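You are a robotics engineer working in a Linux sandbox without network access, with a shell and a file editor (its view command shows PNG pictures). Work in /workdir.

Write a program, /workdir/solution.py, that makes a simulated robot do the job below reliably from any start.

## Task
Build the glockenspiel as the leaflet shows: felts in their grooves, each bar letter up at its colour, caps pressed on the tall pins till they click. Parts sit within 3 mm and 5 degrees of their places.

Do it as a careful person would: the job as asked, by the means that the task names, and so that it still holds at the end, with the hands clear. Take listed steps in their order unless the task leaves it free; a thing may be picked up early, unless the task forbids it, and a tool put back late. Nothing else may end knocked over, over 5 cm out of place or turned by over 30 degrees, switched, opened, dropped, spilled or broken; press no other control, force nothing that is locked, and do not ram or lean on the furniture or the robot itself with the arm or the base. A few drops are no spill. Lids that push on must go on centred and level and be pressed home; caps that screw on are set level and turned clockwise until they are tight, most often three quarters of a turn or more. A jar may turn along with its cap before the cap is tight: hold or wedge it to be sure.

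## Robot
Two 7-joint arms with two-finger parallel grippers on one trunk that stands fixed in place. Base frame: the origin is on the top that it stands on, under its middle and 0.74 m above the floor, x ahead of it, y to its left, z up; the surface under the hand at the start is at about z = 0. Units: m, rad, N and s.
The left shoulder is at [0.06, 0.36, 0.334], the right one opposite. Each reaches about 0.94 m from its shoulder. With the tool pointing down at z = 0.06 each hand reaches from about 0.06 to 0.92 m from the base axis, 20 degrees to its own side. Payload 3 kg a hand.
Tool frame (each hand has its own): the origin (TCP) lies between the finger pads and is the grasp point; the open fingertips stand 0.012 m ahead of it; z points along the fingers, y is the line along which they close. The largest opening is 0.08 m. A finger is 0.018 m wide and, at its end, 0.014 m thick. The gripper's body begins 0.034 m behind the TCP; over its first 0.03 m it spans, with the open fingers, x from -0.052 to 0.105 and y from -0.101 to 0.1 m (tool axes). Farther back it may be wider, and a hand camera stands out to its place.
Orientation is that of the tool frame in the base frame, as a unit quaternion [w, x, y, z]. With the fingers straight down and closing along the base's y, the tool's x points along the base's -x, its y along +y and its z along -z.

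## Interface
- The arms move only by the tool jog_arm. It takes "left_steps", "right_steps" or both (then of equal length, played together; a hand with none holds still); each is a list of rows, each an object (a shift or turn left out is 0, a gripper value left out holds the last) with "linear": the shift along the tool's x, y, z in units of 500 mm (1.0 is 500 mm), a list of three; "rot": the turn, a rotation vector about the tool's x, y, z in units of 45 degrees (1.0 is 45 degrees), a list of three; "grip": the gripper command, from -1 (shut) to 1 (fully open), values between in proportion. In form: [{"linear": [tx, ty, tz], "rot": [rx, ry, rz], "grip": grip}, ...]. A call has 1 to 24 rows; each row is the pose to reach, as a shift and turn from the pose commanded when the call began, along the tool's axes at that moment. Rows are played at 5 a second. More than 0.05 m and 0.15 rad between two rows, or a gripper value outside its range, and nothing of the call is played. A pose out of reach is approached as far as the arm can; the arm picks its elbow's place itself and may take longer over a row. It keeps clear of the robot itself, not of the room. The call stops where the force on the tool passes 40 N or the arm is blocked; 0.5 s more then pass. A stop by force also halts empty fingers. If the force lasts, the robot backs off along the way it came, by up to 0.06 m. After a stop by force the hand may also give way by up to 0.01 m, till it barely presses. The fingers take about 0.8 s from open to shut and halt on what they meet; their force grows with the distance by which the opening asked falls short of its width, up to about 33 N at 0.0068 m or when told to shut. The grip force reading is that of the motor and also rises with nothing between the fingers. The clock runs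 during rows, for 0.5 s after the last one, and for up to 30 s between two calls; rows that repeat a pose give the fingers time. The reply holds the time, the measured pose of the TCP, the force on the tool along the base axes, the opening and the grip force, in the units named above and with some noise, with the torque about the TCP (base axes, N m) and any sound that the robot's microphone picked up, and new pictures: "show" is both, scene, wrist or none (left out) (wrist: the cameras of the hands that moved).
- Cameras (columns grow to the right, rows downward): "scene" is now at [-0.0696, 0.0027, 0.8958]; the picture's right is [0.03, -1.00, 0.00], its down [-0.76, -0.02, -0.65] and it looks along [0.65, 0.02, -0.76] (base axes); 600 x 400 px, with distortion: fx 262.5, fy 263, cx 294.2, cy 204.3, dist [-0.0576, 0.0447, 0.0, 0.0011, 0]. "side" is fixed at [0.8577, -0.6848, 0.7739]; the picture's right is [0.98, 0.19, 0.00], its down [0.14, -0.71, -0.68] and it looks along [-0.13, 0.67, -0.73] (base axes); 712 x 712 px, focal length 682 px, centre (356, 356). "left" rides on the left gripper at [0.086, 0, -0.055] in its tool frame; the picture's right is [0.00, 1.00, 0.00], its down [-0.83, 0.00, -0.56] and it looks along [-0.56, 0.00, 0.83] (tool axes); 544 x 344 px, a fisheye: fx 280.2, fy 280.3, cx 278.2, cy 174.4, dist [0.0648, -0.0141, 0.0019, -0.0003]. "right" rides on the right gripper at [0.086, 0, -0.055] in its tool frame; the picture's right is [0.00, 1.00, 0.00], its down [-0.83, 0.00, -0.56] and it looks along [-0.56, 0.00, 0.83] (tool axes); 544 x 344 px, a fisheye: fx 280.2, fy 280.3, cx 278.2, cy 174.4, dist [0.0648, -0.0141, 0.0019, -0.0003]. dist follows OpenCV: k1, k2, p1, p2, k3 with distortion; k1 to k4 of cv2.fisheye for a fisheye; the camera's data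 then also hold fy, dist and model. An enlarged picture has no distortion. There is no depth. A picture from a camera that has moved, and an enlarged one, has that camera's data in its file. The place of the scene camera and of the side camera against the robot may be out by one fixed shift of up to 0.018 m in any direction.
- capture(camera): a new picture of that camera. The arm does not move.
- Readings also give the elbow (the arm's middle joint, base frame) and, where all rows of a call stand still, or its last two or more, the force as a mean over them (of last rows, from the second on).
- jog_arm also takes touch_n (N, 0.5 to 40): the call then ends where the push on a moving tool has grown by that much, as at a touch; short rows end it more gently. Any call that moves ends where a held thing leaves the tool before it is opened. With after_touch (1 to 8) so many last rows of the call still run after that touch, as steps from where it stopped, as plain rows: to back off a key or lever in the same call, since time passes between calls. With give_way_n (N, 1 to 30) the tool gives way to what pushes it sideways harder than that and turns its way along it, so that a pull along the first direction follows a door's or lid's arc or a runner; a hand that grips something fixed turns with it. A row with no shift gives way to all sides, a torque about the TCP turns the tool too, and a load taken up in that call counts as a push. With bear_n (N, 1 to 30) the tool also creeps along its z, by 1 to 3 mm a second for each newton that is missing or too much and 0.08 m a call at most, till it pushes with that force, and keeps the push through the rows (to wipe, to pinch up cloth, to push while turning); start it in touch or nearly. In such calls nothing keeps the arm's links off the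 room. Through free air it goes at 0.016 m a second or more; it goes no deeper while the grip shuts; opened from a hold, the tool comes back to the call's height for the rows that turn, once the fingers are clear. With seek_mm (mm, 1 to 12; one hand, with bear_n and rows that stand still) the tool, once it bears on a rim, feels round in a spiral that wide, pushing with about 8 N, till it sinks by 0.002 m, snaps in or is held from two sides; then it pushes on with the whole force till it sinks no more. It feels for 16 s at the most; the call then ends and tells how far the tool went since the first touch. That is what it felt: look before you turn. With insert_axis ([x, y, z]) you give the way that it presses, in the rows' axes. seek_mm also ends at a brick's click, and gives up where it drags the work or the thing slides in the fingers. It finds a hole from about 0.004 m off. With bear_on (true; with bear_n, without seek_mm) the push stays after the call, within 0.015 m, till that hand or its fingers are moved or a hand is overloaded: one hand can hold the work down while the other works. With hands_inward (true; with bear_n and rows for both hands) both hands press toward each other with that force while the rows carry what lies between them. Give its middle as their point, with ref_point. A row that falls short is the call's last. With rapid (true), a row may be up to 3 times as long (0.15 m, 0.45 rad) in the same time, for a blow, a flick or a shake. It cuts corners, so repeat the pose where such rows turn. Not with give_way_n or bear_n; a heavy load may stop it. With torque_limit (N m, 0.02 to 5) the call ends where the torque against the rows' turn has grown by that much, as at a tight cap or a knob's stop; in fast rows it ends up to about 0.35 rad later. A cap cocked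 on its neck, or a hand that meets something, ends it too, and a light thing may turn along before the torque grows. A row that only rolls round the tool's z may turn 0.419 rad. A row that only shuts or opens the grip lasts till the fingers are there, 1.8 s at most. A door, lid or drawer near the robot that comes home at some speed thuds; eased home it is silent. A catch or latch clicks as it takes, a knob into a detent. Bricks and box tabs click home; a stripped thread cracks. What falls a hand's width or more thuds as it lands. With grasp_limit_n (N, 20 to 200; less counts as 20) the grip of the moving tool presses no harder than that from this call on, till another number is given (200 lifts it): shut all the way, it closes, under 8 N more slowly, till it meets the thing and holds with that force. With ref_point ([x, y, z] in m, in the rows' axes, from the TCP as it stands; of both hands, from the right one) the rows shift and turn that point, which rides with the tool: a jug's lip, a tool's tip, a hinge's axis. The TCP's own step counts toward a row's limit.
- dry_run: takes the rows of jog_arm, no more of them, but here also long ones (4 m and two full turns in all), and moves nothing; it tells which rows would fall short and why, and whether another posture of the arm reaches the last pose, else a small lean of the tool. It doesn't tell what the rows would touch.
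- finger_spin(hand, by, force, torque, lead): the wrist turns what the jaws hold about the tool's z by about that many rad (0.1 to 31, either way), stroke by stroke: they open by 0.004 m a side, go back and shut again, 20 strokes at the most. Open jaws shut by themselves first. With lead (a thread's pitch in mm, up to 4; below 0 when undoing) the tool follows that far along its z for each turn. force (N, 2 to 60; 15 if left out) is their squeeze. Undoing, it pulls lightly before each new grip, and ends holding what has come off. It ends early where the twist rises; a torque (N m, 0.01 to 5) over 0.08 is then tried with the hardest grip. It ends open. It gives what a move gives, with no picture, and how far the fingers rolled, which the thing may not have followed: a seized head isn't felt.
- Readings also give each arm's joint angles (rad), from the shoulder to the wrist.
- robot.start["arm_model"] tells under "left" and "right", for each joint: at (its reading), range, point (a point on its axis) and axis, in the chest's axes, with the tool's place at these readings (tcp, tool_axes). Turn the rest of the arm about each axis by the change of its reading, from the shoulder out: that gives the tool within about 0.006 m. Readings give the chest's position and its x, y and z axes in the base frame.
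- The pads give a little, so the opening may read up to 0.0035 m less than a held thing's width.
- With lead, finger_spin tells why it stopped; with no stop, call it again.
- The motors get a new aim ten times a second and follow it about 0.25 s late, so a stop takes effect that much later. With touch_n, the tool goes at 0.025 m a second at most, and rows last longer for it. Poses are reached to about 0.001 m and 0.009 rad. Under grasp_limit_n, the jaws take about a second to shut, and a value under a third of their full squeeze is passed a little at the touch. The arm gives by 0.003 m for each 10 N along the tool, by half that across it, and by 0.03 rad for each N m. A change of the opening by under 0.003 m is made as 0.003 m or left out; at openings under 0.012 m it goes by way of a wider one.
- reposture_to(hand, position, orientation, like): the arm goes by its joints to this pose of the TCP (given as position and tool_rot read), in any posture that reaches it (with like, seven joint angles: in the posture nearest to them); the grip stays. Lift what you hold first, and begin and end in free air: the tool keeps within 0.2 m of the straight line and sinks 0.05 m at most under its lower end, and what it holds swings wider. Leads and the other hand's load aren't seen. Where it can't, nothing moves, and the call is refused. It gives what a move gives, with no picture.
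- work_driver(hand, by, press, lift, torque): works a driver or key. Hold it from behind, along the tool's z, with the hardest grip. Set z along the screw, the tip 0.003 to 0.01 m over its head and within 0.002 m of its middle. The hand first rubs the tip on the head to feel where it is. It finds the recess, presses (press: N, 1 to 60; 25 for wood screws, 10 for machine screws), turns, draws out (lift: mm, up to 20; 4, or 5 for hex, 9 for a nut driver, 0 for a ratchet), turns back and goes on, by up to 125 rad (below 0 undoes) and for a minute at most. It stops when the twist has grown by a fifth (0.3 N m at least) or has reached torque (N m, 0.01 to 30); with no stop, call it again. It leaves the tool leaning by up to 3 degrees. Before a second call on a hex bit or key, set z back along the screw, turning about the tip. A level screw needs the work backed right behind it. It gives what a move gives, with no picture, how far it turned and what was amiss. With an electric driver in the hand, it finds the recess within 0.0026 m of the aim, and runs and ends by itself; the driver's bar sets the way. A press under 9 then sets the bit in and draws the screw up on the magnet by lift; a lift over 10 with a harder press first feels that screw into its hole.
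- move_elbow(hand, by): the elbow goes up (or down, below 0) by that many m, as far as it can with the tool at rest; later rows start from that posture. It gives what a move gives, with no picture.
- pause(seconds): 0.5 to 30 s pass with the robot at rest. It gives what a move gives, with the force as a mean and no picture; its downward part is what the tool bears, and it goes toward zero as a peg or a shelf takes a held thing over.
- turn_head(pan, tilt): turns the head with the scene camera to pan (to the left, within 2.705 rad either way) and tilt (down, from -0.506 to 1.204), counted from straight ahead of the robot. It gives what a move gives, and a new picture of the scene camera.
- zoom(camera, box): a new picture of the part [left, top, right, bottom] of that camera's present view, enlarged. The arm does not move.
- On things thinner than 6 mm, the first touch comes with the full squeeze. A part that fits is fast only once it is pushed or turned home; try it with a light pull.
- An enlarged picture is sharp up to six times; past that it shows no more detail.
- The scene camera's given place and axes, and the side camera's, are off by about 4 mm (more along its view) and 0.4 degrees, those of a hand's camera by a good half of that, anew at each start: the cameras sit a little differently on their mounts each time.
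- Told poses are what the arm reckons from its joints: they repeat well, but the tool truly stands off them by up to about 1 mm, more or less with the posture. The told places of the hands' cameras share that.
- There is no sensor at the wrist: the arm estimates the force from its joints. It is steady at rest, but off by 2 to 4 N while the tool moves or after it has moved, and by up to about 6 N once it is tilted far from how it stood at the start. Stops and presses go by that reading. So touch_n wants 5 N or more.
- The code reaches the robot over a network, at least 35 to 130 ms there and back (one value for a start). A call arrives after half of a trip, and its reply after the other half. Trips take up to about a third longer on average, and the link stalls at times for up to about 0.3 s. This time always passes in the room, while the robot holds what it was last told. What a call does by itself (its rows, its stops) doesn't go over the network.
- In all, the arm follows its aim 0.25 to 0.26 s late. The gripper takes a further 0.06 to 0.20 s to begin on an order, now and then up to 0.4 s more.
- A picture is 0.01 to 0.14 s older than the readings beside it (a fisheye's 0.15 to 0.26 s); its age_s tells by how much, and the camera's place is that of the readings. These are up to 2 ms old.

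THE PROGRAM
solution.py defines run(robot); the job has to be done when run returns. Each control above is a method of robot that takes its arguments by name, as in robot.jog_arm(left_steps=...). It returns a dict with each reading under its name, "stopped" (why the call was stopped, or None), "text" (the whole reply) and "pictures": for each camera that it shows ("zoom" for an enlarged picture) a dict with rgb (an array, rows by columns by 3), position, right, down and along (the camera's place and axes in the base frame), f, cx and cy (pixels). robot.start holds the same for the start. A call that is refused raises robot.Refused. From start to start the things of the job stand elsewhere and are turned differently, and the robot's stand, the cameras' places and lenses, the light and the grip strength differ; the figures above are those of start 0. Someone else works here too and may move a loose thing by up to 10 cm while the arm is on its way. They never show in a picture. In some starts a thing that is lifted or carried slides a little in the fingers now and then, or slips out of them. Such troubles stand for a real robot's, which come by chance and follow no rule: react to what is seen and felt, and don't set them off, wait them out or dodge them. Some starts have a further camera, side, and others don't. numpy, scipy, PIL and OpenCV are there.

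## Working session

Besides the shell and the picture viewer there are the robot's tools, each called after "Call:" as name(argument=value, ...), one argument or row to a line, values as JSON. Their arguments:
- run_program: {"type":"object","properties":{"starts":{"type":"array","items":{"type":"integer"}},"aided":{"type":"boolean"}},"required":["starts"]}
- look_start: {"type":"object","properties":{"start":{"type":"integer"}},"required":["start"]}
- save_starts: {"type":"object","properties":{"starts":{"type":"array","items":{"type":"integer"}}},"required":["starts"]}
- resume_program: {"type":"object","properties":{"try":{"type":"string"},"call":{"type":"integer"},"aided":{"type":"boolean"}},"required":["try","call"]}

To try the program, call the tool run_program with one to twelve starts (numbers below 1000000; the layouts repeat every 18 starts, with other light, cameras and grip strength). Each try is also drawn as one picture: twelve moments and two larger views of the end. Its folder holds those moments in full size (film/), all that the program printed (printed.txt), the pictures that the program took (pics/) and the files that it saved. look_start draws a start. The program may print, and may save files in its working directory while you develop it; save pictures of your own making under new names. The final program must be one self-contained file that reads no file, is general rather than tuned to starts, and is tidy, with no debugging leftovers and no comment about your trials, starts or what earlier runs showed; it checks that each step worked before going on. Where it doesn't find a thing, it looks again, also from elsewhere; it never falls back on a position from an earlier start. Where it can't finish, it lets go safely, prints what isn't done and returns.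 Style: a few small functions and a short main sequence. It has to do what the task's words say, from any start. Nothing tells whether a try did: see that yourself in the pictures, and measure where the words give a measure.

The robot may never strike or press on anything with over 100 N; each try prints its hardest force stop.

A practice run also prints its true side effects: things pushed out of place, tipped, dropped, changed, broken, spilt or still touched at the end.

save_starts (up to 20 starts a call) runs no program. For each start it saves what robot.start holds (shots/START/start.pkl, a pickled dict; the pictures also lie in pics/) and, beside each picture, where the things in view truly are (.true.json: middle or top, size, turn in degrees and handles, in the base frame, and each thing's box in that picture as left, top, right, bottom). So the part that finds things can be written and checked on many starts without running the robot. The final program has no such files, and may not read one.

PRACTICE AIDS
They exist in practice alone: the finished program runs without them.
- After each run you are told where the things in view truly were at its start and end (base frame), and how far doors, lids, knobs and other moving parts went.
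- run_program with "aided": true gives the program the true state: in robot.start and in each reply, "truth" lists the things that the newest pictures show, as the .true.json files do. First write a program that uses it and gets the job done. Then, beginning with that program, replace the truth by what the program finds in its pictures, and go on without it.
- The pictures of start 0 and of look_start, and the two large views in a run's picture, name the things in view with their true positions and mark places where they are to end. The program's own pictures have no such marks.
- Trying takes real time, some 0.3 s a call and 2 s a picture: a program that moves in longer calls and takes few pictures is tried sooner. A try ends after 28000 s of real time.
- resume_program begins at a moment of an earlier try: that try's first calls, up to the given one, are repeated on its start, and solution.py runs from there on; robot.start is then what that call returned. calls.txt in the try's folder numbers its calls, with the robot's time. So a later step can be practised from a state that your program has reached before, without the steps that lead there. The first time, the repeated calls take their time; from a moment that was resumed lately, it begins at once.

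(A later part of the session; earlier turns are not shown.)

```bash
cd /workdir && cat p3_job.py
```

```text
# ---------------------------------------------------------------- looking for things

def find_frame(arm):
    for x, y in ((0.58, 0.04), (0.66, 0.15), (0.52, -0.05)):
        arm.travel(pose_at((x, y * arm.side, 0.28), pitch=12), opening=0.08)
        view = arm.look()
        frame, score, _ = fit([view], frame_outline, spot_frame(view), (0.01, 0.01, 0, 0, 0, 3), (0.008, 0.006, 0.004, 0.002))
        mark([view], 'frame', frame, score)  #D
        if score > 0.48:
            return frame
    raise Stuck("the frame was not found")


def calibrate(arm):
    """Looks at the frame from several sides to learn its exact pose and how the camera sits."""
    frame, views = find_frame(arm), []
    for x, y, z, yaw, pitch in ((0, 0, 0.13, 0, 25), (0, -0.03, 0.09, -90, 0), (0, 0.03, 0.09, 90, 0),
                                (0.02, -0.08, 0.09, 0, 0), (0.02, 0.08, 0.09, 0, 0)):
        arm.travel(arm.leaned(frame @ pose_at((x, y * arm.side, z), yaw * arm.side, pitch)))
        views.append(arm.look(NEAR_BOX))
    frame, score, change = fit(views, frame_outline, frame, (0.005, 0.005, 0.0005, 0, 0, 2),
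                               (0.005, 0.005, 0.003, 0.002, 0.001, 0.0006), (0.003,) * 3 + (0.4,) * 3)
    mark(views, 'frame', frame, score); say('mount', fd(change))  #D
    if score < 0.4:
        raise Stuck("the frame could not be measured")
    arm.frame, arm.mount = frame, nudged(arm.mount, change)


def locate(arm, part):
    """Looks for a part from one viewpoint after another. Returns the arm that has it in view, and its pose."""
    for x, y in (part.viewpoint, (0.0, 0.25), (0.1, 0.3), (0.05, 0.05)):
        for eye in (arm, arm.other):
            eye.travel(eye.leaned(eye.frame @ pose_at((x, y * eye.side, 0.22), pitch=8)), opening=0.08)
            view = eye.look()
            guesses = [pose for pose in part.spot(eye, view)
                       if place(inv(eye.frame), pose[:3, 3])[1] * eye.side > -0.15]
            for guess in guesses[:3]:
                pose = part.measure(eye, guess)
                if pose is not None:
                    return eye, pose
    raise Stuck(f"{part.name} was not found")


def lengthwise(pose):
    """The pose of a long thing, turned end for end if its x points to the right or back to the robot."""
    return pose if pose[0, 0] + pose[1, 0] > 0 else pose @ pose_at(yaw=180)


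def is_near(pose, seat, limits):
    """Whether a long thing is off its seat by less than the limits (m, degrees) on all six counts."""
    change = difference(lengthwise(seat), lengthwise(pose))
    say('  off seat', fd(change))  #D
    return np.all(np.abs(np.r_[change[:3], np.degrees(change[3:])]) < limits)


# ---------------------------------------------------------------- handling things

def check_hold(arm, *widths):
    if not widths[0] - 0.004 < arm.opening < widths[-1] + 0.0005:
        raise Missed(f"the fingers are {arm.opening * 1000:.0f} mm apart, not {widths[0] * 1000:.0f}")


def grasp(arm, hand, *widths):
    """Comes down to the pose, feeling for anything in the way, and shuts the fingers."""
    if not arm.go(hand, step=0.005, rest=1, touch_n=7):
        if arm.pose[2, 3] > hand[2, 3] + 0.005:
            raise Missed("the fingers met something on the way down")
        arm.go(raised(arm.pose, 0.001))
    arm.grip(0)
    check_hold(arm, *widths)


def put_down(arm, hand, opening, height=TRAVEL_HEIGHT):
    arm.travel(raised(hand, 0.012), rest=0, height=height)
    arm.go(hand, step=0.004, rest=1, touch_n=6)
    arm.grip(opening)


# ---------------------------------------------------------------- the parts
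# Each part can spot itself in a wide view, measure its pose from close by, tell whether it is
# home, and make one move toward home, which returns the pose where it should lie afterwards.

class Felt:
    viewpoint, hold = (0.06, 0.02), pose_at((-0.072, 0, 0.012))

    def __init__(self, side, laid=None):
        self.name, self.laid = "the near felt" if side < 0 else "the far felt", laid
        self.seat = pose_at((side * GROOVE_X, 0, FELT[2] / 2), 90 + side * GROOVE_SLANT)

    def spot(self, arm, view):
        felts = [felt for felt in spot_felts(view, arm.frame)
                 if self.laid is None or not is_near(felt, arm.frame @ self.laid.seat, (0.2, 0.007, 0.01, 9, 9, 3))]
        return sorted(felts, key=lambda felt: norm(felt[:2, 3] - arm.frame[:2, 3]))

    def measure(self, arm, guess):
        """Looks across the felt from both sides."""
        guess, views = lengthwise(guess), []
        for turn in (-90, 90):
            arm.travel(arm.leaned(pose_at(guess[:3, 3], angles(guess)[0] + turn) @ pose_at((-0.03, 0, 0.1))), opening=0.08)
            views.append(arm.look())
        felt, score, _ = fit(views, felt_outline, guess, (0.005, 0.005, 0.005, 0, 2, 2), (0.008, 0.005, 0.003, 0.002, 0.001))
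        mark(views, 'felt', felt, score)  #D
        return felt if score > 0.55 else None

    def is_home(self, arm, felt):
        return is_near(felt, arm.frame @ self.seat, (0.003, 0.0015, 0.002, 5, 0.7, 0.7))

    def in_hand(self, arm, guess):
        check_hold(arm, FELT[1])
        view = arm.look(NEAR_BOX)
        felt, score, _ = fit([view], lambda eye: felt_outline(eye, arm.opening + 0.0003), view.hand @ guess,
                             (0.005, 0.0003, 0.001, 0, 1, 0.3), (0.006, 0.004, 0.002, 0.001, 0.0006))
        mark([view], 'felt', felt, score); say('  in hand', inv(view.hand) @ felt)  #D
        if score < 0.4:
            raise Missed("it does not lie in the fingers as it should")
        return inv(view.hand) @ felt

    def tuck(self, arm, held):
        """Dips one lower edge into the groove, slides it into the groove's corner and rolls it upright."""
        foot = pose_at((0, 0, -FELT[2] / 2))
        seat = arm.frame @ self.seat @ foot
        above, dipped, *path = (seat @ pose_at(np.array(mm) / 1000, roll=roll) @ inv(held @ foot) for *mm, roll in (
            (2.2, 2.2, 14, 8), (2.2, 2.2, 2.8, 8), (-2.2, -2.0, 2.8, 8), (-1.5, -1.0, 0.5, 3), (0, 0, -2, 0)))
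        arm.go(above, dipped, step=0.003, rest=1, touch_n=7)
        if arm.pose[2, 3] < dipped[2, 3] + 0.0035:
            arm.go(*path, step=0.0015, rest=2)
        say('  depth', 1000 * (arm.pose[2, 3] - path[-1][2, 3]))  #D
        return arm.pose[2, 3] < path[-1][2, 3] + 0.003

    def move(self, arm, felt):
        seat, held, hand = arm.frame @ self.seat, inv(self.hold), arm.leaned(felt @ self.hold)
        if within(FRAME, place(inv(arm.frame), hand[:3, 3])):
            hand[2, 3] = max(hand[2, 3], arm.frame[2, 3] + GROOVE_WALL + FINGERTIP + 0.0025)
        arm.travel(raised(hand, 0.035), opening=0.026, rest=1)
        grasp(arm, hand, FELT[1])
        for _ in range(3):
            arm.travel(raised(seat @ inv(held), 0.02))
            held = self.in_hand(arm, held)
            if self.tuck(arm, held):
                arm.go(seat @ inv(held))
                arm.grip(0.018)
                return seat
        put_down(arm, hand, 0.018)
        return felt


class Bar:
    viewpoint, hold = (-0.01, RACK_Y), pose_at((0, 0, 0.0093))

    def __init__(self, note):
        self.name, self.note, self.outline = f"bar {NOTES[note]}", note, bar_outline(note)
        self.seat = pose_at((0, NOTE_Y[note], FELT[2] + BARS[note][2] / 2))

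    def spot(self, arm, view):
        return spot_bars(view, arm.frame, self.note)

    def measure(self, arm, guess):
        """Looks along the bar and makes sure by its holes, length and colour that it is this one."""
        guess = lengthwise(guess)
        arm.travel(arm.leaned(raised(guess @ self.hold, 0.055)), opening=0.04)
        view = arm.look(NEAR_BOX)
        fits = [fit([view], bar_outline(note), guess, (0.005, 0.005, 0.004, 1, 1, 2), (0.005, 0.003, 0.001, 0.0006))
                for note in range(8)]
        scores = [score * hue_match(view, pose, note) for note, (pose, score, _) in enumerate(fits)]
        mark([view], f'bar{self.note}', fits[self.note][0], scores[self.note]); say('  scores', np.round(scores, 2))  #D
        bar, score, _ = fits[self.note]
        if scores[self.note] > max(0.35, 0.93 * max(scores)) or score > 0.5 and self.is_home(arm, bar):
            return bar

    def is_home(self, arm, bar):
        return is_near(bar, arm.frame @ self.seat, (0.002, 0.002, 0.0025, 4, 2.5, 3))

    def in_hand(self, arm, guess):
        check_hold(arm, BARS[self.note][1])
        view = arm.look(NEAR_BOX)
        bar, score, _ = fit([view], self.outline, view.hand @ guess, (0.004, 0.0005, 0.002, 1, 2, 1), (0.005, 0.003, 0.001, 0.0006))
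        mark([view], f'bar{self.note}', bar, score); say('  in hand', inv(view.hand) @ bar)  #D
        if score < 0.4:
            raise Missed("it does not lie in the fingers as it should")
        return inv(view.hand) @ bar

    def move(self, arm, bar):
        """Lowers the bar over its pins until the fingertips are just above its neighbour."""
        seat, held, hand = arm.frame @ self.seat, inv(self.hold), arm.leaned(bar @ self.hold)
        grasp(arm, hand, BARS[self.note][1])
        for _ in range(3):
            arm.travel(raised(seat @ inv(held), 0.026))
            held = self.in_hand(arm, held)
            above = raised(seat @ inv(held), 0.024)
            low = raised(above, seat[2, 3] + BARS[self.note][2] / 2 + FINGERTIP + 0.0005 - above[2, 3])
            arm.go(above, above, low, step=0.003, rest=1, touch_n=6)
            if arm.pose[2, 3] < low[2, 3] + 0.002:
                arm.grip(0.03)
                return seat
        put_down(arm, hand, 0.034)
        return bar


def foot_of(cap):
    """The level pose under a cap, with x toward its closed end if it lies on its side."""
    if lies(cap):
        return pose_at(cap[:3, 3] - (0, 0, CAP_RADIUS), heading(cap[:3, 2]))
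    return pose_at(cap[:3, 3] - (0, 0, CAP_HEIGHT / 2))


def bench(arm):
    """The place between the emptied rails where this arm stands caps up."""
    return arm.frame @ pose_at((0, RACK_Y * arm.side, TRAY_TOP))


def needed_lift(frame, hand, opening, floor):
    """How far the hand has to be raised to keep its fingertips and its body off the ground."""
    out = np.linspace(CAP_RADIUS, opening / 2 + FINGER_THICKNESS + 0.001, 8)
    tips = [(x, y, -FINGERTIP - 0.0008) for x in np.linspace(-0.01, 0.01, 7) for y in np.r_[out, -out]]
    body = [(x, y, PALM - 0.002) for x in np.linspace(-0.025, 0.025, 7) for y in np.linspace(-0.103, 0.103, 25)]
    camera = [(x, y, PALM + 0.011) for x in np.linspace(-0.105, 0.052, 19) for y in np.linspace(-0.03, 0.03, 7)]
    points = place(hand, tips + body + camera)
    return max(0, np.max(np.maximum(ground(frame, points), floor) - points[:, 2]))


def plan_cap_grasp(arm, views, cap):
    """The hand's pose and opening that take the cap most squarely and touch nothing else."""
    foot, plans = foot_of(cap), []
    others = clutter(views, arm.frame, foot)
    for turn in range(0, 360, 15):
        sin, cos = np.abs([np.sin(np.radians(turn)), np.cos(np.radians(turn))])
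        opening = 0.007 + (2 * CAP_RADIUS * cos + CAP_HEIGHT * sin if lies(cap) else 2 * CAP_RADIUS)
        for shift in (0, -0.003, 0.003, -0.006, 0.006):
            hand = arm.leaned(foot @ pose_at(yaw=turn) @ pose_at((shift, 0, 0.013 if lies(cap) else 0.0175)))
            if arm.can_turn_to(hand) and arm.can_turn_to(bench(arm) @ inv(foot) @ hand):
                lift = needed_lift(arm.frame, hand, opening, foot[2, 3])
                x, y, _ = np.abs(place(inv(hand), others)).T
                touched = np.sum((x < FINGER_WIDTH / 2) & (np.abs(y - (opening + FINGER_THICKNESS) / 2) < FINGER_THICKNESS / 2))
                repeats = sum(norm(hand[:2, 3] - failed[:2, 3]) < 0.012 and abs(hand[:3, 1] @ failed[:3, 1]) > 0.9
                              for failed in arm.failed_grasps)
                cost = (lift / 0.001 + touched / 60 + abs(shift) / 0.004 + abs(angles(hand)[0]) / 200 + 4 * repeats
                        + lies(cap) * (abs(wrap(turn, 90)) / 10 + sin / 2))
                plans.append((cost, raised(hand, lift), opening))
                plans[-1] += ((turn, shift, round(lift * 1000, 1), int(touched)),)  #D
    say('  plan', *[(round(float(c), 2), fmt(h), k) for c, h, o, k in sorted(plans, key=lambda plan: plan[0])[:1]])  #D
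    return min(plans, key=lambda plan: plan[0])[1:3]


class Cap:
    viewpoint = (0.1, 0.3)

    def __init__(self, note):
        self.name, self.views, self.clicked = f"the cap of {NOTES[note]}", None, False
        self.seat = pose_at((-PIN_X[note], NOTE_Y[note], CAP_SEAT))

    def spot(self, arm, view):
        """Any loose cap will do. One at the bench is in the way, so it comes first."""
        def rank(spot):
            pose, match = spot
            match += 0.5 * (norm((pose - bench(arm))[:3, 3]) < 0.03)
            return match * 0.4 ** (within(FRAME, place(inv(arm.frame), pose[:3, 3]), 0.02) + arm.doubts(pose))

        return [pose for pose, _ in sorted(spot_caps(view, arm.frame), key=rank, reverse=True)]

    def is_on_pin(self, arm, cap):
        return norm((cap - arm.frame @ self.seat)[:2, 3]) < 0.003

    def measure(self, arm, guess):
        """Looks at the place from two sides, and from two others if that has failed before."""
        local, on_pin = place(inv(arm.frame), guess[:3, 3]), self.is_on_pin(arm, guess)
        in_the_open = on_pin or within(TRAY, local, -0.02) and not within(FRAME, local, 0.04)
        toward = 0 if in_the_open else np.clip(wrap(heading(-local) * arm.side + 90) - 90, -140, 0)
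        toward += 30 * (arm.doubts(guess) % 3)
        first, second = (arm.leaned(pose_at(guess[:3, 3] + (0, 0, 0.06), (toward + turn) * arm.side)) for turn in (35, -35))
        arm.travel(first, opening=0.04)
        self.views = [arm.look(CAP_BOX)]
        arm.go(second, rest=3)
        self.views.append(arm.look(CAP_BOX))
        grey = [view.brightness() for view in self.views]
        if on_pin:
            cap, score, _ = fit(grey, cap_outline, guess, (0.001, 0.001, 0.004, 2, 2, 0), (0.005, 0.003, 0.002, 0.001))
            mark(self.views, 'cap', cap, score)  #D
            return cap if score > 0.45 else None
        cap, score = fit_cap(grey, pinpoint(self.views, arm.frame, guess))
        mark(self.views, 'cap', cap, score); say('  local', np.round(place(inv(arm.frame), cap[:3, 3]) * 1000, 1))  #D
        if score > 0.58 and not over_tall_pin(arm.frame, cap, 0.005):
            return cap
        arm.false_spots.append(guess)

    def is_home(self, arm, cap):
        say('  cap off', np.round(1000 * place(inv(arm.frame @ self.seat), cap[:3, 3]), 1)) if self.is_on_pin(arm, cap) else 0  #D
        return self.clicked and norm((cap - arm.frame @ self.seat)[:3, 3]) < 0.002

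    def tip(self, arm, cap):
        """Gives a cap at the bench most of a quarter turn, closed end upward, and lets it settle."""
        hand = foot_of(cap) @ pose_at((0.0045, 0, 0.0157), pitch=45)
        tipped = bench(arm) @ pose_at((0, 0, 0.0172), pitch=-30)
        arm.go(raised(hand, 0.04), raised(hand, 0.015), opening=0.022, rest=1)
        grasp(arm, hand, 2 * CAP_RADIUS)
        arm.go(raised(hand, 0.012), raised(tipped, 0.01), step=0.01)
        check_hold(arm, 2 * CAP_RADIUS)
        arm.go(tipped, step=0.003, rest=1, touch_n=6)
        arm.grip(0.022)

    def in_hand(self, arm, guess):
        check_hold(arm, 2 * CAP_RADIUS)
        view = arm.look(NEAR_BOX)
        cap, score, _ = fit([view.brightness()], cap_outline, view.hand @ guess, (0.002, 0.0003, 0.001, 0, 3, 0), (0.004, 0.002, 0.001, 0.0005))
        mark([view], 'cap', cap, score); say('  in hand', inv(view.hand) @ cap, guess, 'flipped', fit([view], cap_outline, cap @ pose_at(roll=180), (0.002, 0.0003, 0.001, 0, 3, 0), (0.002, 0.001, 0.0005))[1])  #D
        return inv(view.hand) @ cap if score > 0.5 else None

    def press(self, arm, held):
        """Sets the held cap on its pin and presses it home. False if it didn't go on."""
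        over = raised(arm.frame @ self.seat, TALL_PIN + CAP_HEIGHT / 2 - CAP_SEAT)
        arm.travel(raised(over @ inv(held), 0.006))
        held = self.in_hand(arm, held)
        if held is None:
            return False
        clicks = arm.clicks
        arm.go(raised(over @ inv(held), 0.004), raised(over @ inv(held), -0.006), step=0.002, rest=1, touch_n=6)
        say('  depth', 1000 * place(inv(over), (arm.pose @ held)[:3, 3]))  #D
        arm.play([arm.pose] * 10, bear_n=30, seek_mm=3)
        say('  depth', 1000 * place(inv(over), (arm.pose @ held)[:3, 3]))  #D
        self.clicked = arm.clicks > clicks
        return self.clicked or (arm.pose @ held)[2, 3] < over[2, 3] - 0.005

    def push_home(self, arm, cap):
        """Pushes on a cap that sits on its pin, with the shut fingertips."""
        top = pose_at(cap[:3, 3] + (0, 0, CAP_HEIGHT / 2 + FINGERTIP))
        arm.travel(raised(top, 0.006), opening=0)
        clicks = arm.clicks
        arm.go(raised(top, -0.025), step=0.0015, touch_n=37)
        self.clicked = self.clicked or arm.clicks > clicks

    def move(self, arm, cap):
        """Presses a standing cap on; tips one that lies ready at the bench; brings any other there."""
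        foot, at_bench = foot_of(cap), raised(bench(arm), CAP_RADIUS)
        if self.is_on_pin(arm, cap):
            self.push_home(arm, cap)
            return arm.frame @ self.seat
        if cap[2, 2] < 0.7 and norm((cap - at_bench)[:3, 3]) < 0.02 and abs(angles(foot)[0]) < 20:
            self.tip(arm, cap)
            return at_bench
        hand, opening = plan_cap_grasp(arm, self.views, cap)
        arm.go(raised(hand, 0.05), raised(hand, 0.022), opening=opening, rest=1)
        arm.failed_grasps.append(hand)
        grasp(arm, hand, 2 * CAP_RADIUS, opening - 0.0065)
        arm.failed_grasps.pop()
        squarely = cap[2, 2] > 0.7 and hand[2, 2] > 0.9999 and norm((hand - cap)[:2, 3]) < 0.001
        if squarely and self.press(arm, pose_at((0, 0, cap[2, 3] - hand[2, 3]))):
            arm.grip(0.02)
            return arm.frame @ self.seat
        way = place(inv(arm.frame), np.linspace(arm.pose[:3, 3], at_bench[:3, 3]))
        put_down(arm, raised(bench(arm) @ inv(foot) @ hand, 0.0005), opening,
                 TRAVEL_HEIGHT if within(FRAME, way, 0.05).any() else 0.014)
        return at_bench


# ---------------------------------------------------------------- the job

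def install(arm, part):
    """Finds, measures and moves a part until it is seen to be home."""
    expected = None
    say('=====', part.name)  #D
    for _ in range(14):
        try:
            pose = None if expected is None else part.measure(arm, expected)
            if pose is None:
                arm, pose = locate(arm, part)
            if part.is_home(arm, pose):
                return
            expected = part.move(arm, pose)
        except Missed as miss:
            print(f"{part.name}: {miss}; looking again")
            say('MISSED', miss)  #D
            expected = None
            arm.grip(min(0.08, arm.opening + 0.008))
    raise Stuck(f"{part.name} could not be fitted")


def run(robot):
    left, right = Arm(robot, "left"), Arm(robot, "right")
    left.other, right.other = right, left
    near_felt = Felt(-1)
    steps = [(right, near_felt), (right, Felt(1, near_felt))]
    steps += [(right if note < 4 else left, Bar(note)) for note in range(8)]
    steps += [(right if note < 4 else left, Cap(note)) for note in reversed(range(8))]
    try:
        calibrate(left)
        calibrate(right)
        while steps:
            install(*steps[0])
            steps.pop(0)
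    except (Stuck, Missed) as trouble:
        print(f"Stopped: {trouble}. Not done: {', '.join(part.name for _, part in steps)}.")
    left.park()
    right.park()
```

```bash
cd /workdir; cat build.py; cat dbg.py; cat tr.py; cat show.py; ls
```

```text
import sys,re
final=len(sys.argv)>1 and sys.argv[1]=='final'
last=sys.argv[1] if len(sys.argv)>1 and not final else None
parts=['p1_base.py']+([] if final else ['dbg.py'])+['p2_find.py','p3_job.py']+([last] if last else [])
import os
s=''.join(open(p).read() for p in parts if os.path.exists(p))
if final:
    s=''.join(l for l in s.splitlines(True) if not l.rstrip().endswith('#D'))
else:
    s+='''

_run = run
def run(robot):
    try:
        _run(robot)
    finally:
        dump()
'''
open('solution.py','w').write(s); compile(s,'solution.py','exec'); print(len(s.splitlines()),'lines')


# ---- debugging aids
LOG = []
NOTE = []
CALLS = [0]
def fmt(T):
    return f"({T[0,3]*1000:.1f} {T[1,3]*1000:.1f} {T[2,3]*1000:.1f} | {' '.join(f'{a:.2f}' for a in angles(T))})"
def fd(d):
    return '[' + ' '.join(f'{v*1000:.2f}' for v in d[:3]) + ' | ' + ' '.join(f'{np.degrees(v):.2f}' for v in d[3:]) + ']'
def say(*a):
    s = ' '.join(fmt(x) if isinstance(x, np.ndarray) and x.shape == (4, 4) else (f'{x:.4g}' if isinstance(x, float) else str(x)) for x in a)
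    NOTE.append(s)
def trace(arm, path, opening, options):
    r = arm.reading
    extra = [l for l in r['text'].split('\n') if not l.startswith(('left', 'right', 'chest', 'head', 'time_s'))]
    say('   .', r['time_s'], arm.name[0], arm.pose, 'err', fd(difference(path[-1], arm.pose)), 'w', r[arm.name + '_width'], 'F', r[arm.name + '_ft_force'], options or '', '!! ' + ' / '.join(extra) if extra else '')
def keep(arm, view, picture):
    view.number = len(LOG)
    LOG.append(dict(arm=arm.name, pic={k: v for k, v in picture.items() if k != 'rgb'}, mount=arm.mount.copy(), opening=arm.opening, frame=arm.frame, time=arm.reading['time_s'], fits=[]))
    say('   view', view.number, arm.name)
def mark(views, name, pose, score):
    for v in views:
        if hasattr(v, 'number') and v.number < len(LOG): LOG[v.number]['fits'].append((name, pose, score))
    say(' fit', name, [getattr(v, 'number', -1) for v in views], pose, f'{score:.2f}')
def dump():
    pickle.dump(LOG, open('log.pkl', 'wb'))
    open('trace.txt', 'w').write('\n'.join(NOTE) + '\n')
# usage: tr.py RUN_START [part substring] : trace without plain moves and wide-view candidates
import sys,glob,re
r,_,st=sys.argv[1].partition('_')
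t=open(glob.glob(f'runs/{int(r):03d}_start{st}/trace.txt')[0]).read().split('===== ')
moves='-m' in sys.argv
want=[a for a in sys.argv[2:] if a!='-m']
for sec in t:
    if want and not any(sec.split('\n')[0].endswith(w) for w in want): continue
    for l in sec.split('\n'):
        if l.startswith('   view') or l.startswith('  match') or re.match(r' fit cap \[\d+\].*0.00 0.00 0.00\)',l) or re.match(r' fit bar\d \[\d+\].* 0\.[0-2]\d$',l): continue
        if l.startswith('   .'):
            if '!!' not in l and not moves: continue
            l=re.sub(r'; the commanded pose.*','',l); l=l.replace('the force on the tool changed by as much as was asked','TOUCH').replace(' (left hand)','').replace(' (right hand)','').replace('it sank and bears again, or is held from two sides','SANK').replace('the left tool went since the first touch','went').replace('the right tool went since the first touch','went')
            l=re.sub(r'err \[(\S+ \S+ \S+) \|[^\]]*\]',r'e[\1]',l)
        print(l[:260])
# usage: show.py run cols scale n1 n2 ... (n with suffix r = raw, no overlay)
import sys,glob,pickle,os
from PIL import Image
exec(open('/workdir/p1_base.py').read()+open('/workdir/dbg.py').read()+open('/workdir/p2_find.py').read())
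def load(run):
    r,_,st=str(run).partition('_')
    d=sorted(glob.glob(f'/workdir/runs/{int(r):03d}_*'+(f'start{st}' if st else '')))[0]
    L=pickle.load(open(d+'/log.pkl','rb'))
    fs=sorted((f for f in glob.glob(d+'/pics/*.png') if not os.path.basename(f).startswith('000_')),key=lambda f:int(os.path.basename(f).split('_')[0]))
    assert len(fs)==len(L),(len(fs),len(L))
    def view(n):
        l=L[n]; pic=dict(l['pic'],rgb=np.array(Image.open(fs[n]).convert('RGB')))
        v=View(pic,l['mount'],l['opening']); v.rgb=pic['rgb']; v.info=l; v.number=10**6
        return v
    return L,view
def outline_of(name):
    return {'frame':frame_outline,'felt':felt_outline,'cap':cap_outline}.get(name) or bar_outline(int(name[3]))
def draw(v,fits,sc,gamma=0.7,text=''):
    im=cv2.resize((255*(v.rgb/255)**gamma).astype(np.uint8),None,fx=sc,fy=sc,interpolation=cv2.INTER_AREA if sc<1 else cv2.INTER_CUBIC)
    for name,pose,score in fits:
        rows=outline_of(name)(place(inv(pose),v.camera[:3,3])); P=place(pose,rows[:,:3]); P=P[v.sees(P)]
        for u in (v.project(P)+0.5)*sc-0.5: cv2.circle(im,(int(u[0]*16),int(u[1]*16)),10,(0,255,0) if name!='frame' else (0,255,255),-1,cv2.LINE_AA,4)
        text+=f' {name}:{score:.2f}'
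    cv2.putText(im,text,(2,14),0,0.45,(255,255,0),1)
    return im
def montage(ims,cols,out='/workdir/tmp/m1.png'):
    w=max(i.shape[1] for i in ims);h=max(i.shape[0] for i in ims)
    W=np.zeros((h*((len(ims)+cols-1)//cols),w*cols,3),np.uint8)
    for k,i in enumerate(ims): W[k//cols*h:k//cols*h+i.shape[0],k%cols*w:k%cols*w+i.shape[1]]=i
    Image.fromarray(W).save(out)
if __name__=='__main__':
    L,view=load(sys.argv[1]); ims=[]
    for a in sys.argv[4:]:
        v=view(int(a.rstrip('r'))); ims.append(draw(v,[] if a.endswith('r') else v.info['fits'],float(sys.argv[3]),text=a))
    montage(ims,int(sys.argv[2]))
a1.py
a2.py
a3.py
a4.py
a5.py
build.py
dbg.py
e2.py
e3.py
e4.py
explib.py
mont.py
off.py
old_p3_job_v1.py
p1_base.py
p2_find.py
p3_job.py
pics
runs
shots
show.py
solution.py
start0
t1.py
t10.py
t11.py
t2.py
t3.py
t4.py
t5.py
t6.py
t7.py
t8.py
t9.py
tmp
tr.py
vis.py
```

```bash
cd /workdir && python3 tr.py 10_0 "bar B" | head -70; ls runs/010_start0
```

```text
bar B
 fit bar6 [57] (686.2 298.5 23.0 | 89.82 0.00 0.00) 0.82
 fit bar6 [57] (686.2 298.5 23.0 | 89.90 0.00 0.00) 0.81
 fit bar6 [57] (686.2 298.5 23.0 | 89.85 0.00 0.00) 0.82
 fit bar6 [57] (575.8 -10.0 55.2 | -0.61 0.00 0.00) 0.30
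 fit bar6 [57] (594.4 66.5 60.2 | 0.14 0.00 0.00) 0.41
 fit bar6 [57] (596.5 64.4 58.0 | 0.23 0.00 0.00) 0.36
 fit bar6 [57] (594.2 66.7 60.4 | 0.07 0.00 0.00) 0.40
 fit bar6 [58] (685.1 299.5 23.2 | 90.04 -0.17 0.08) 0.77
  scores [0.05 0.   0.   0.   0.   0.4  0.77 0.3 ]
  off seat [89.73 201.07 -32.26 | 0.20 -0.07 90.09]
   . 405.6 l (620.4 154.8 101.7 | 25.18 -0.27 0.17) e[25.14 56.35 10.88] w 0 F [-0.4, -2.0, 1.0]  !! stopped in row 9: the held thing left the tool
MISSED the left arm stopped: stopped in row 9 (left hand): the held thing left the tool; the commanded pose is now the measured one
 fit bar6 [59] (619.2 208.0 19.7 | 9.87 0.00 0.00) 0.75
 fit bar6 [59] (594.6 66.0 59.6 | 0.06 0.00 0.00) 0.40
 fit bar6 [59] (594.2 66.6 60.5 | 0.01 0.00 0.00) 0.40
 fit bar6 [60] (621.3 206.7 14.5 | 9.83 -0.22 -0.05) 0.73
  scores [0.23 0.   0.   0.   0.   0.09 0.73 0.53]
  off seat [25.95 108.23 -41.00 | -0.04 -0.23 9.87]
   . 415.6 l (620.9 206.6 50.0 | 9.87 0.02 -0.23) e[-0.23 -0.10 26.25] w 0.04 F [-0.1, -1.9, 0.5] {'touch_n': 7} !! stopped in row 9: TOUCH
MISSED the fingers met something on the way down
 fit bar6 [61] (619.4 208.4 19.7 | 9.84 0.00 0.00) 0.76
 fit bar6 [61] (594.7 66.5 60.1 | -0.14 0.00 0.00) 0.39
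 fit bar6 [61] (596.2 64.9 58.3 | 0.02 0.00 0.00) 0.36
 fit bar6 [61] (594.5 66.7 60.3 | -0.09 0.00 0.00) 0.39
 fit bar6 [62] (621.3 207.2 14.4 | 9.84 -0.34 0.23) 0.72
  scores [0.24 0.   0.   0.   0.   0.1  0.72 0.54]
  off seat [25.95 108.66 -41.10 | 0.25 -0.32 9.89]
   . 426.5 l (620.6 207.5 50.0 | 9.76 0.10 0.12) e[-0.35 0.56 26.33] w 0.04 F [0.8, -1.3, 1.3] {'touch_n': 7} !! stopped in row 9: TOUCH
MISSED the fingers met something on the way down
 fit bar6 [63] (619.6 208.1 19.4 | 9.91 0.00 0.00) 0.75
 fit bar6 [63] (594.8 66.6 60.1 | 0.10 0.00 0.00) 0.40
 fit bar6 [63] (596.0 65.4 58.7 | 0.14 0.00 0.00) 0.37
 fit bar6 [63] (594.6 66.8 60.4 | -0.04 0.00 0.00) 0.40
 fit bar6 [64] (621.1 207.1 14.4 | 9.86 -0.33 0.04) 0.73
  scores [0.23 0.   0.   0.   0.   0.1  0.73 0.53]
  off seat [25.82 108.56 -41.08 | 0.07 -0.32 9.91]
   . 437.3 l (620.8 207.6 49.7 | 10.21 0.00 0.00) e[-0.06 0.62 26.02] w 0.04 F [1.1, -1.7, 0.9] {'touch_n': 7} !! stopped in row 9: TOUCH
MISSED the fingers met something on the way down
 fit bar6 [65] (619.5 207.9 19.1 | 9.95 0.00 0.00) 0.77
 fit bar6 [65] (594.6 66.7 60.4 | -0.04 0.00 0.00) 0.41
 fit bar6 [65] (595.8 65.4 59.1 | 0.02 0.00 0.00) 0.38
 fit bar6 [65] (594.3 66.9 60.8 | -0.03 0.00 0.00) 0.41
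 fit bar6 [66] (621.2 207.2 14.8 | 9.82 -0.27 -0.02) 0.73
  scores [0.22 0.   0.   0.   0.   0.12 0.73 0.52]
  off seat [25.86 108.67 -40.67 | -0.00 -0.27 9.87]
   . 448.1 l (620.4 207.7 50.2 | 10.10 0.12 -0.10) e[-0.50 0.63 26.04] w 0.04 F [-1.4, -2.3, 1.3] {'touch_n': 7} !! stopped in row 9: TOUCH
MISSED the fingers met something on the way down
 fit bar6 [67] (619.3 208.0 19.4 | 9.91 0.00 0.00) 0.75
 fit bar6 [67] (594.6 66.4 60.1 | 0.02 0.00 0.00) 0.40
 fit bar6 [67] (595.4 65.3 59.0 | -0.01 0.00 0.00) 0.38
 fit bar6 [67] (594.4 66.7 60.4 | 0.01 0.00 0.00) 0.40
 fit bar6 [68] (621.1 207.3 14.8 | 9.83 -0.29 0.01) 0.72
  scores [0.23 0.   0.   0.   0.   0.1  0.72 0.53]
  off seat [25.80 108.81 -40.68 | 0.03 -0.29 9.87]
   . 459 l (620.5 207.5 50.7 | 9.87 -0.03 0.34) e[-0.41 0.29 26.62] w 0.04 F [0.8, -1.8, 1.1] {'touch_n': 7} !! stopped in row 9: TOUCH
MISSED the fingers met something on the way down
 fit bar6 [69] (619.5 208.0 19.3 | 9.92 0.00 0.00) 0.78
 fit bar6 [69] (594.6 66.5 60.4 | -0.02 0.00 0.00) 0.40
 fit bar6 [69] (597.5 63.7 57.4 | 0.10 0.00 0.00) 0.36
 fit bar6 [69] (594.4 66.8 60.7 | -0.00 0.00 0.00) 0.40
 fit bar6 [70] (621.3 206.9 14.6 | 9.82 -0.21 0.12) 0.72
  scores [0.23 0.   0.   0.   0.   0.1  0.72 0.52]
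  off seat [25.99 108.41 -40.90 | 0.13 -0.20 9.86]
   . 469.8 l (620.9 207.1 50.0 | 9.87 -0.22 -0.13) e[-0.22 0.29 26.07] w 0.04 F [-0.8, -1.5, 0.4] {'touch_n': 7} !! stopped in row 9: TOUCH
MISSED the fingers met something on the way down
 fit bar6 [71] (619.4 208.2 19.5 | 9.97 0.00 0.00) 0.76
 fit bar6 [71] (594.7 66.4 60.0 | 0.02 0.00 0.00) 0.39
 fit bar6 [71] (597.0 64.4 57.9 | 0.20 0.00 0.00) 0.35
 fit bar6 [71] (594.4 67.0 60.6 | -0.02 0.00 0.00) 0.40
calls.txt
film
film.png
log.pkl
pics
printed.txt
solution.py
trace.txt
```

```bash
cd /workdir && python3 tr.py 10_17 "bar D" | head -70
```

```text
bar D
 fit bar1 [28] (688.0 -279.9 18.0 | 90.23 0.00 0.00) 0.67
 fit bar1 [28] (520.2 -280.3 22.9 | 90.09 0.00 0.00) 0.84
 fit bar1 [28] (594.8 -119.2 59.0 | -0.46 0.00 0.00) 0.54
 fit bar1 [28] (592.8 -119.4 59.3 | -0.41 0.00 0.00) 0.63
 fit bar1 [29] (519.6 -280.2 23.0 | 90.08 0.05 0.09) 0.87
  scores [0.6  0.87 0.65 0.   0.   0.   0.   0.36]
  off seat [-75.04 -199.85 -31.27 | 0.03 0.11 90.03]
   . 188.1 r (590.9 -87.6 99.6 | 3.67 0.11 0.12) e[-3.52 -7.23 10.02] w 0 F [-1.2, -0.4, -0.7]  !! stopped in row 12: the held thing left the tool
MISSED the right arm stopped: stopped in row 12 (right hand): the held thing left the tool; the commanded pose is now the measured one
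 fit bar1 [30] (687.5 -280.1 18.6 | 90.06 0.00 0.00) 0.65
 fit bar1 [30] (589.3 -115.8 53.7 | 179.65 0.00 0.00) 0.43
 fit bar1 [30] (594.5 -109.1 54.0 | 32.35 0.00 0.00) 0.39
 fit bar1 [31] (684.5 -280.0 22.5 | 90.11 1.77 -0.09) 0.66
  scores [0.36 0.66 0.82 0.06 0.   0.   0.   0.15]
  off seat [89.87 -199.79 -31.81 | -1.46 1.32 90.06]
 fit bar1 [32] (591.9 -116.5 56.0 | -0.28 -1.66 -0.01) 0.53
  scores [0.4  0.53 0.37 0.   0.   0.   0.   0.21]
  off seat [-2.54 -36.20 1.72 | -0.01 -1.66 -0.32]
MISSED the fingers are 29 mm apart, not 24
 fit bar1 [33] (687.7 -279.8 18.3 | 90.26 0.00 0.00) 0.65
 fit bar1 [33] (589.9 -116.5 57.3 | 179.57 0.00 0.00) 0.51
 fit bar1 [34] (684.2 -278.9 21.8 | 90.10 2.00 0.20) 0.64
  scores [0.32 0.64 0.81 0.07 0.   0.   0.   0.14]
  off seat [89.63 -198.62 -32.50 | -1.41 1.73 90.04]
 fit bar1 [35] (591.9 -116.1 57.5 | -0.59 -0.92 0.11) 0.43
  scores [0.31 0.43 0.34 0.   0.   0.   0.   0.09]
  off seat [-2.54 -35.74 3.15 | 0.11 -0.92 -0.63]
MISSED the fingers are 29 mm apart, not 24
 fit bar1 [36] (688.5 -280.2 17.2 | 89.91 0.00 0.00) 0.67
 fit bar1 [36] (589.6 -115.9 56.3 | 179.60 0.00 0.00) 0.55
 fit bar1 [37] (684.5 -279.2 21.9 | 90.11 1.83 0.17) 0.65
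  scores [0.37 0.65 0.81 0.06 0.   0.   0.   0.13]
  off seat [89.90 -198.90 -32.38 | -1.30 1.57 90.06]
 fit bar1 [38] (591.5 -115.8 56.9 | -0.81 -1.33 0.24) 0.45
  scores [0.3  0.45 0.29 0.   0.   0.   0.   0.11]
  off seat [-2.95 -35.49 2.61 | 0.23 -1.34 -0.85]
MISSED the fingers are 30 mm apart, not 24
 fit bar1 [39] (688.6 -280.1 17.1 | 89.79 0.00 0.00) 0.66
 fit bar1 [39] (589.6 -116.0 56.3 | 179.64 0.00 0.00) 0.55
 fit bar1 [39] (589.1 -116.3 57.8 | 17.02 0.00 0.00) 0.70
 fit bar1 [40] (587.9 -117.8 60.1 | 16.86 0.23 0.16) 0.75
  scores [0.41 0.75 0.67 0.02 0.   0.   0.   0.18]
  off seat [-6.54 -37.49 5.81 | 0.12 0.25 16.82]
 fit bar1 [41] (592.1 -80.4 80.4 | 0.92 -0.84 -0.11) 0.81
  in hand (-1.9 0.1 -9.3 | 0.71 -0.68 -0.06)
 fit bar1 [42] (594.5 -80.2 54.7 | -0.33 0.40 0.14) 0.81
  scores [0.45 0.81 0.74 0.   0.   0.   0.   0.26]
  off seat [0.04 0.10 0.40 | 0.14 0.40 -0.38]
```

```bash
cd /workdir && python3 show.py 10_17 3 1 30 32r 35r 39 40r 40; cp tmp/m1.png tmp/m2.png; python3 show.py 10_0 2 1.3 59 60
```

```text
(no output)
```

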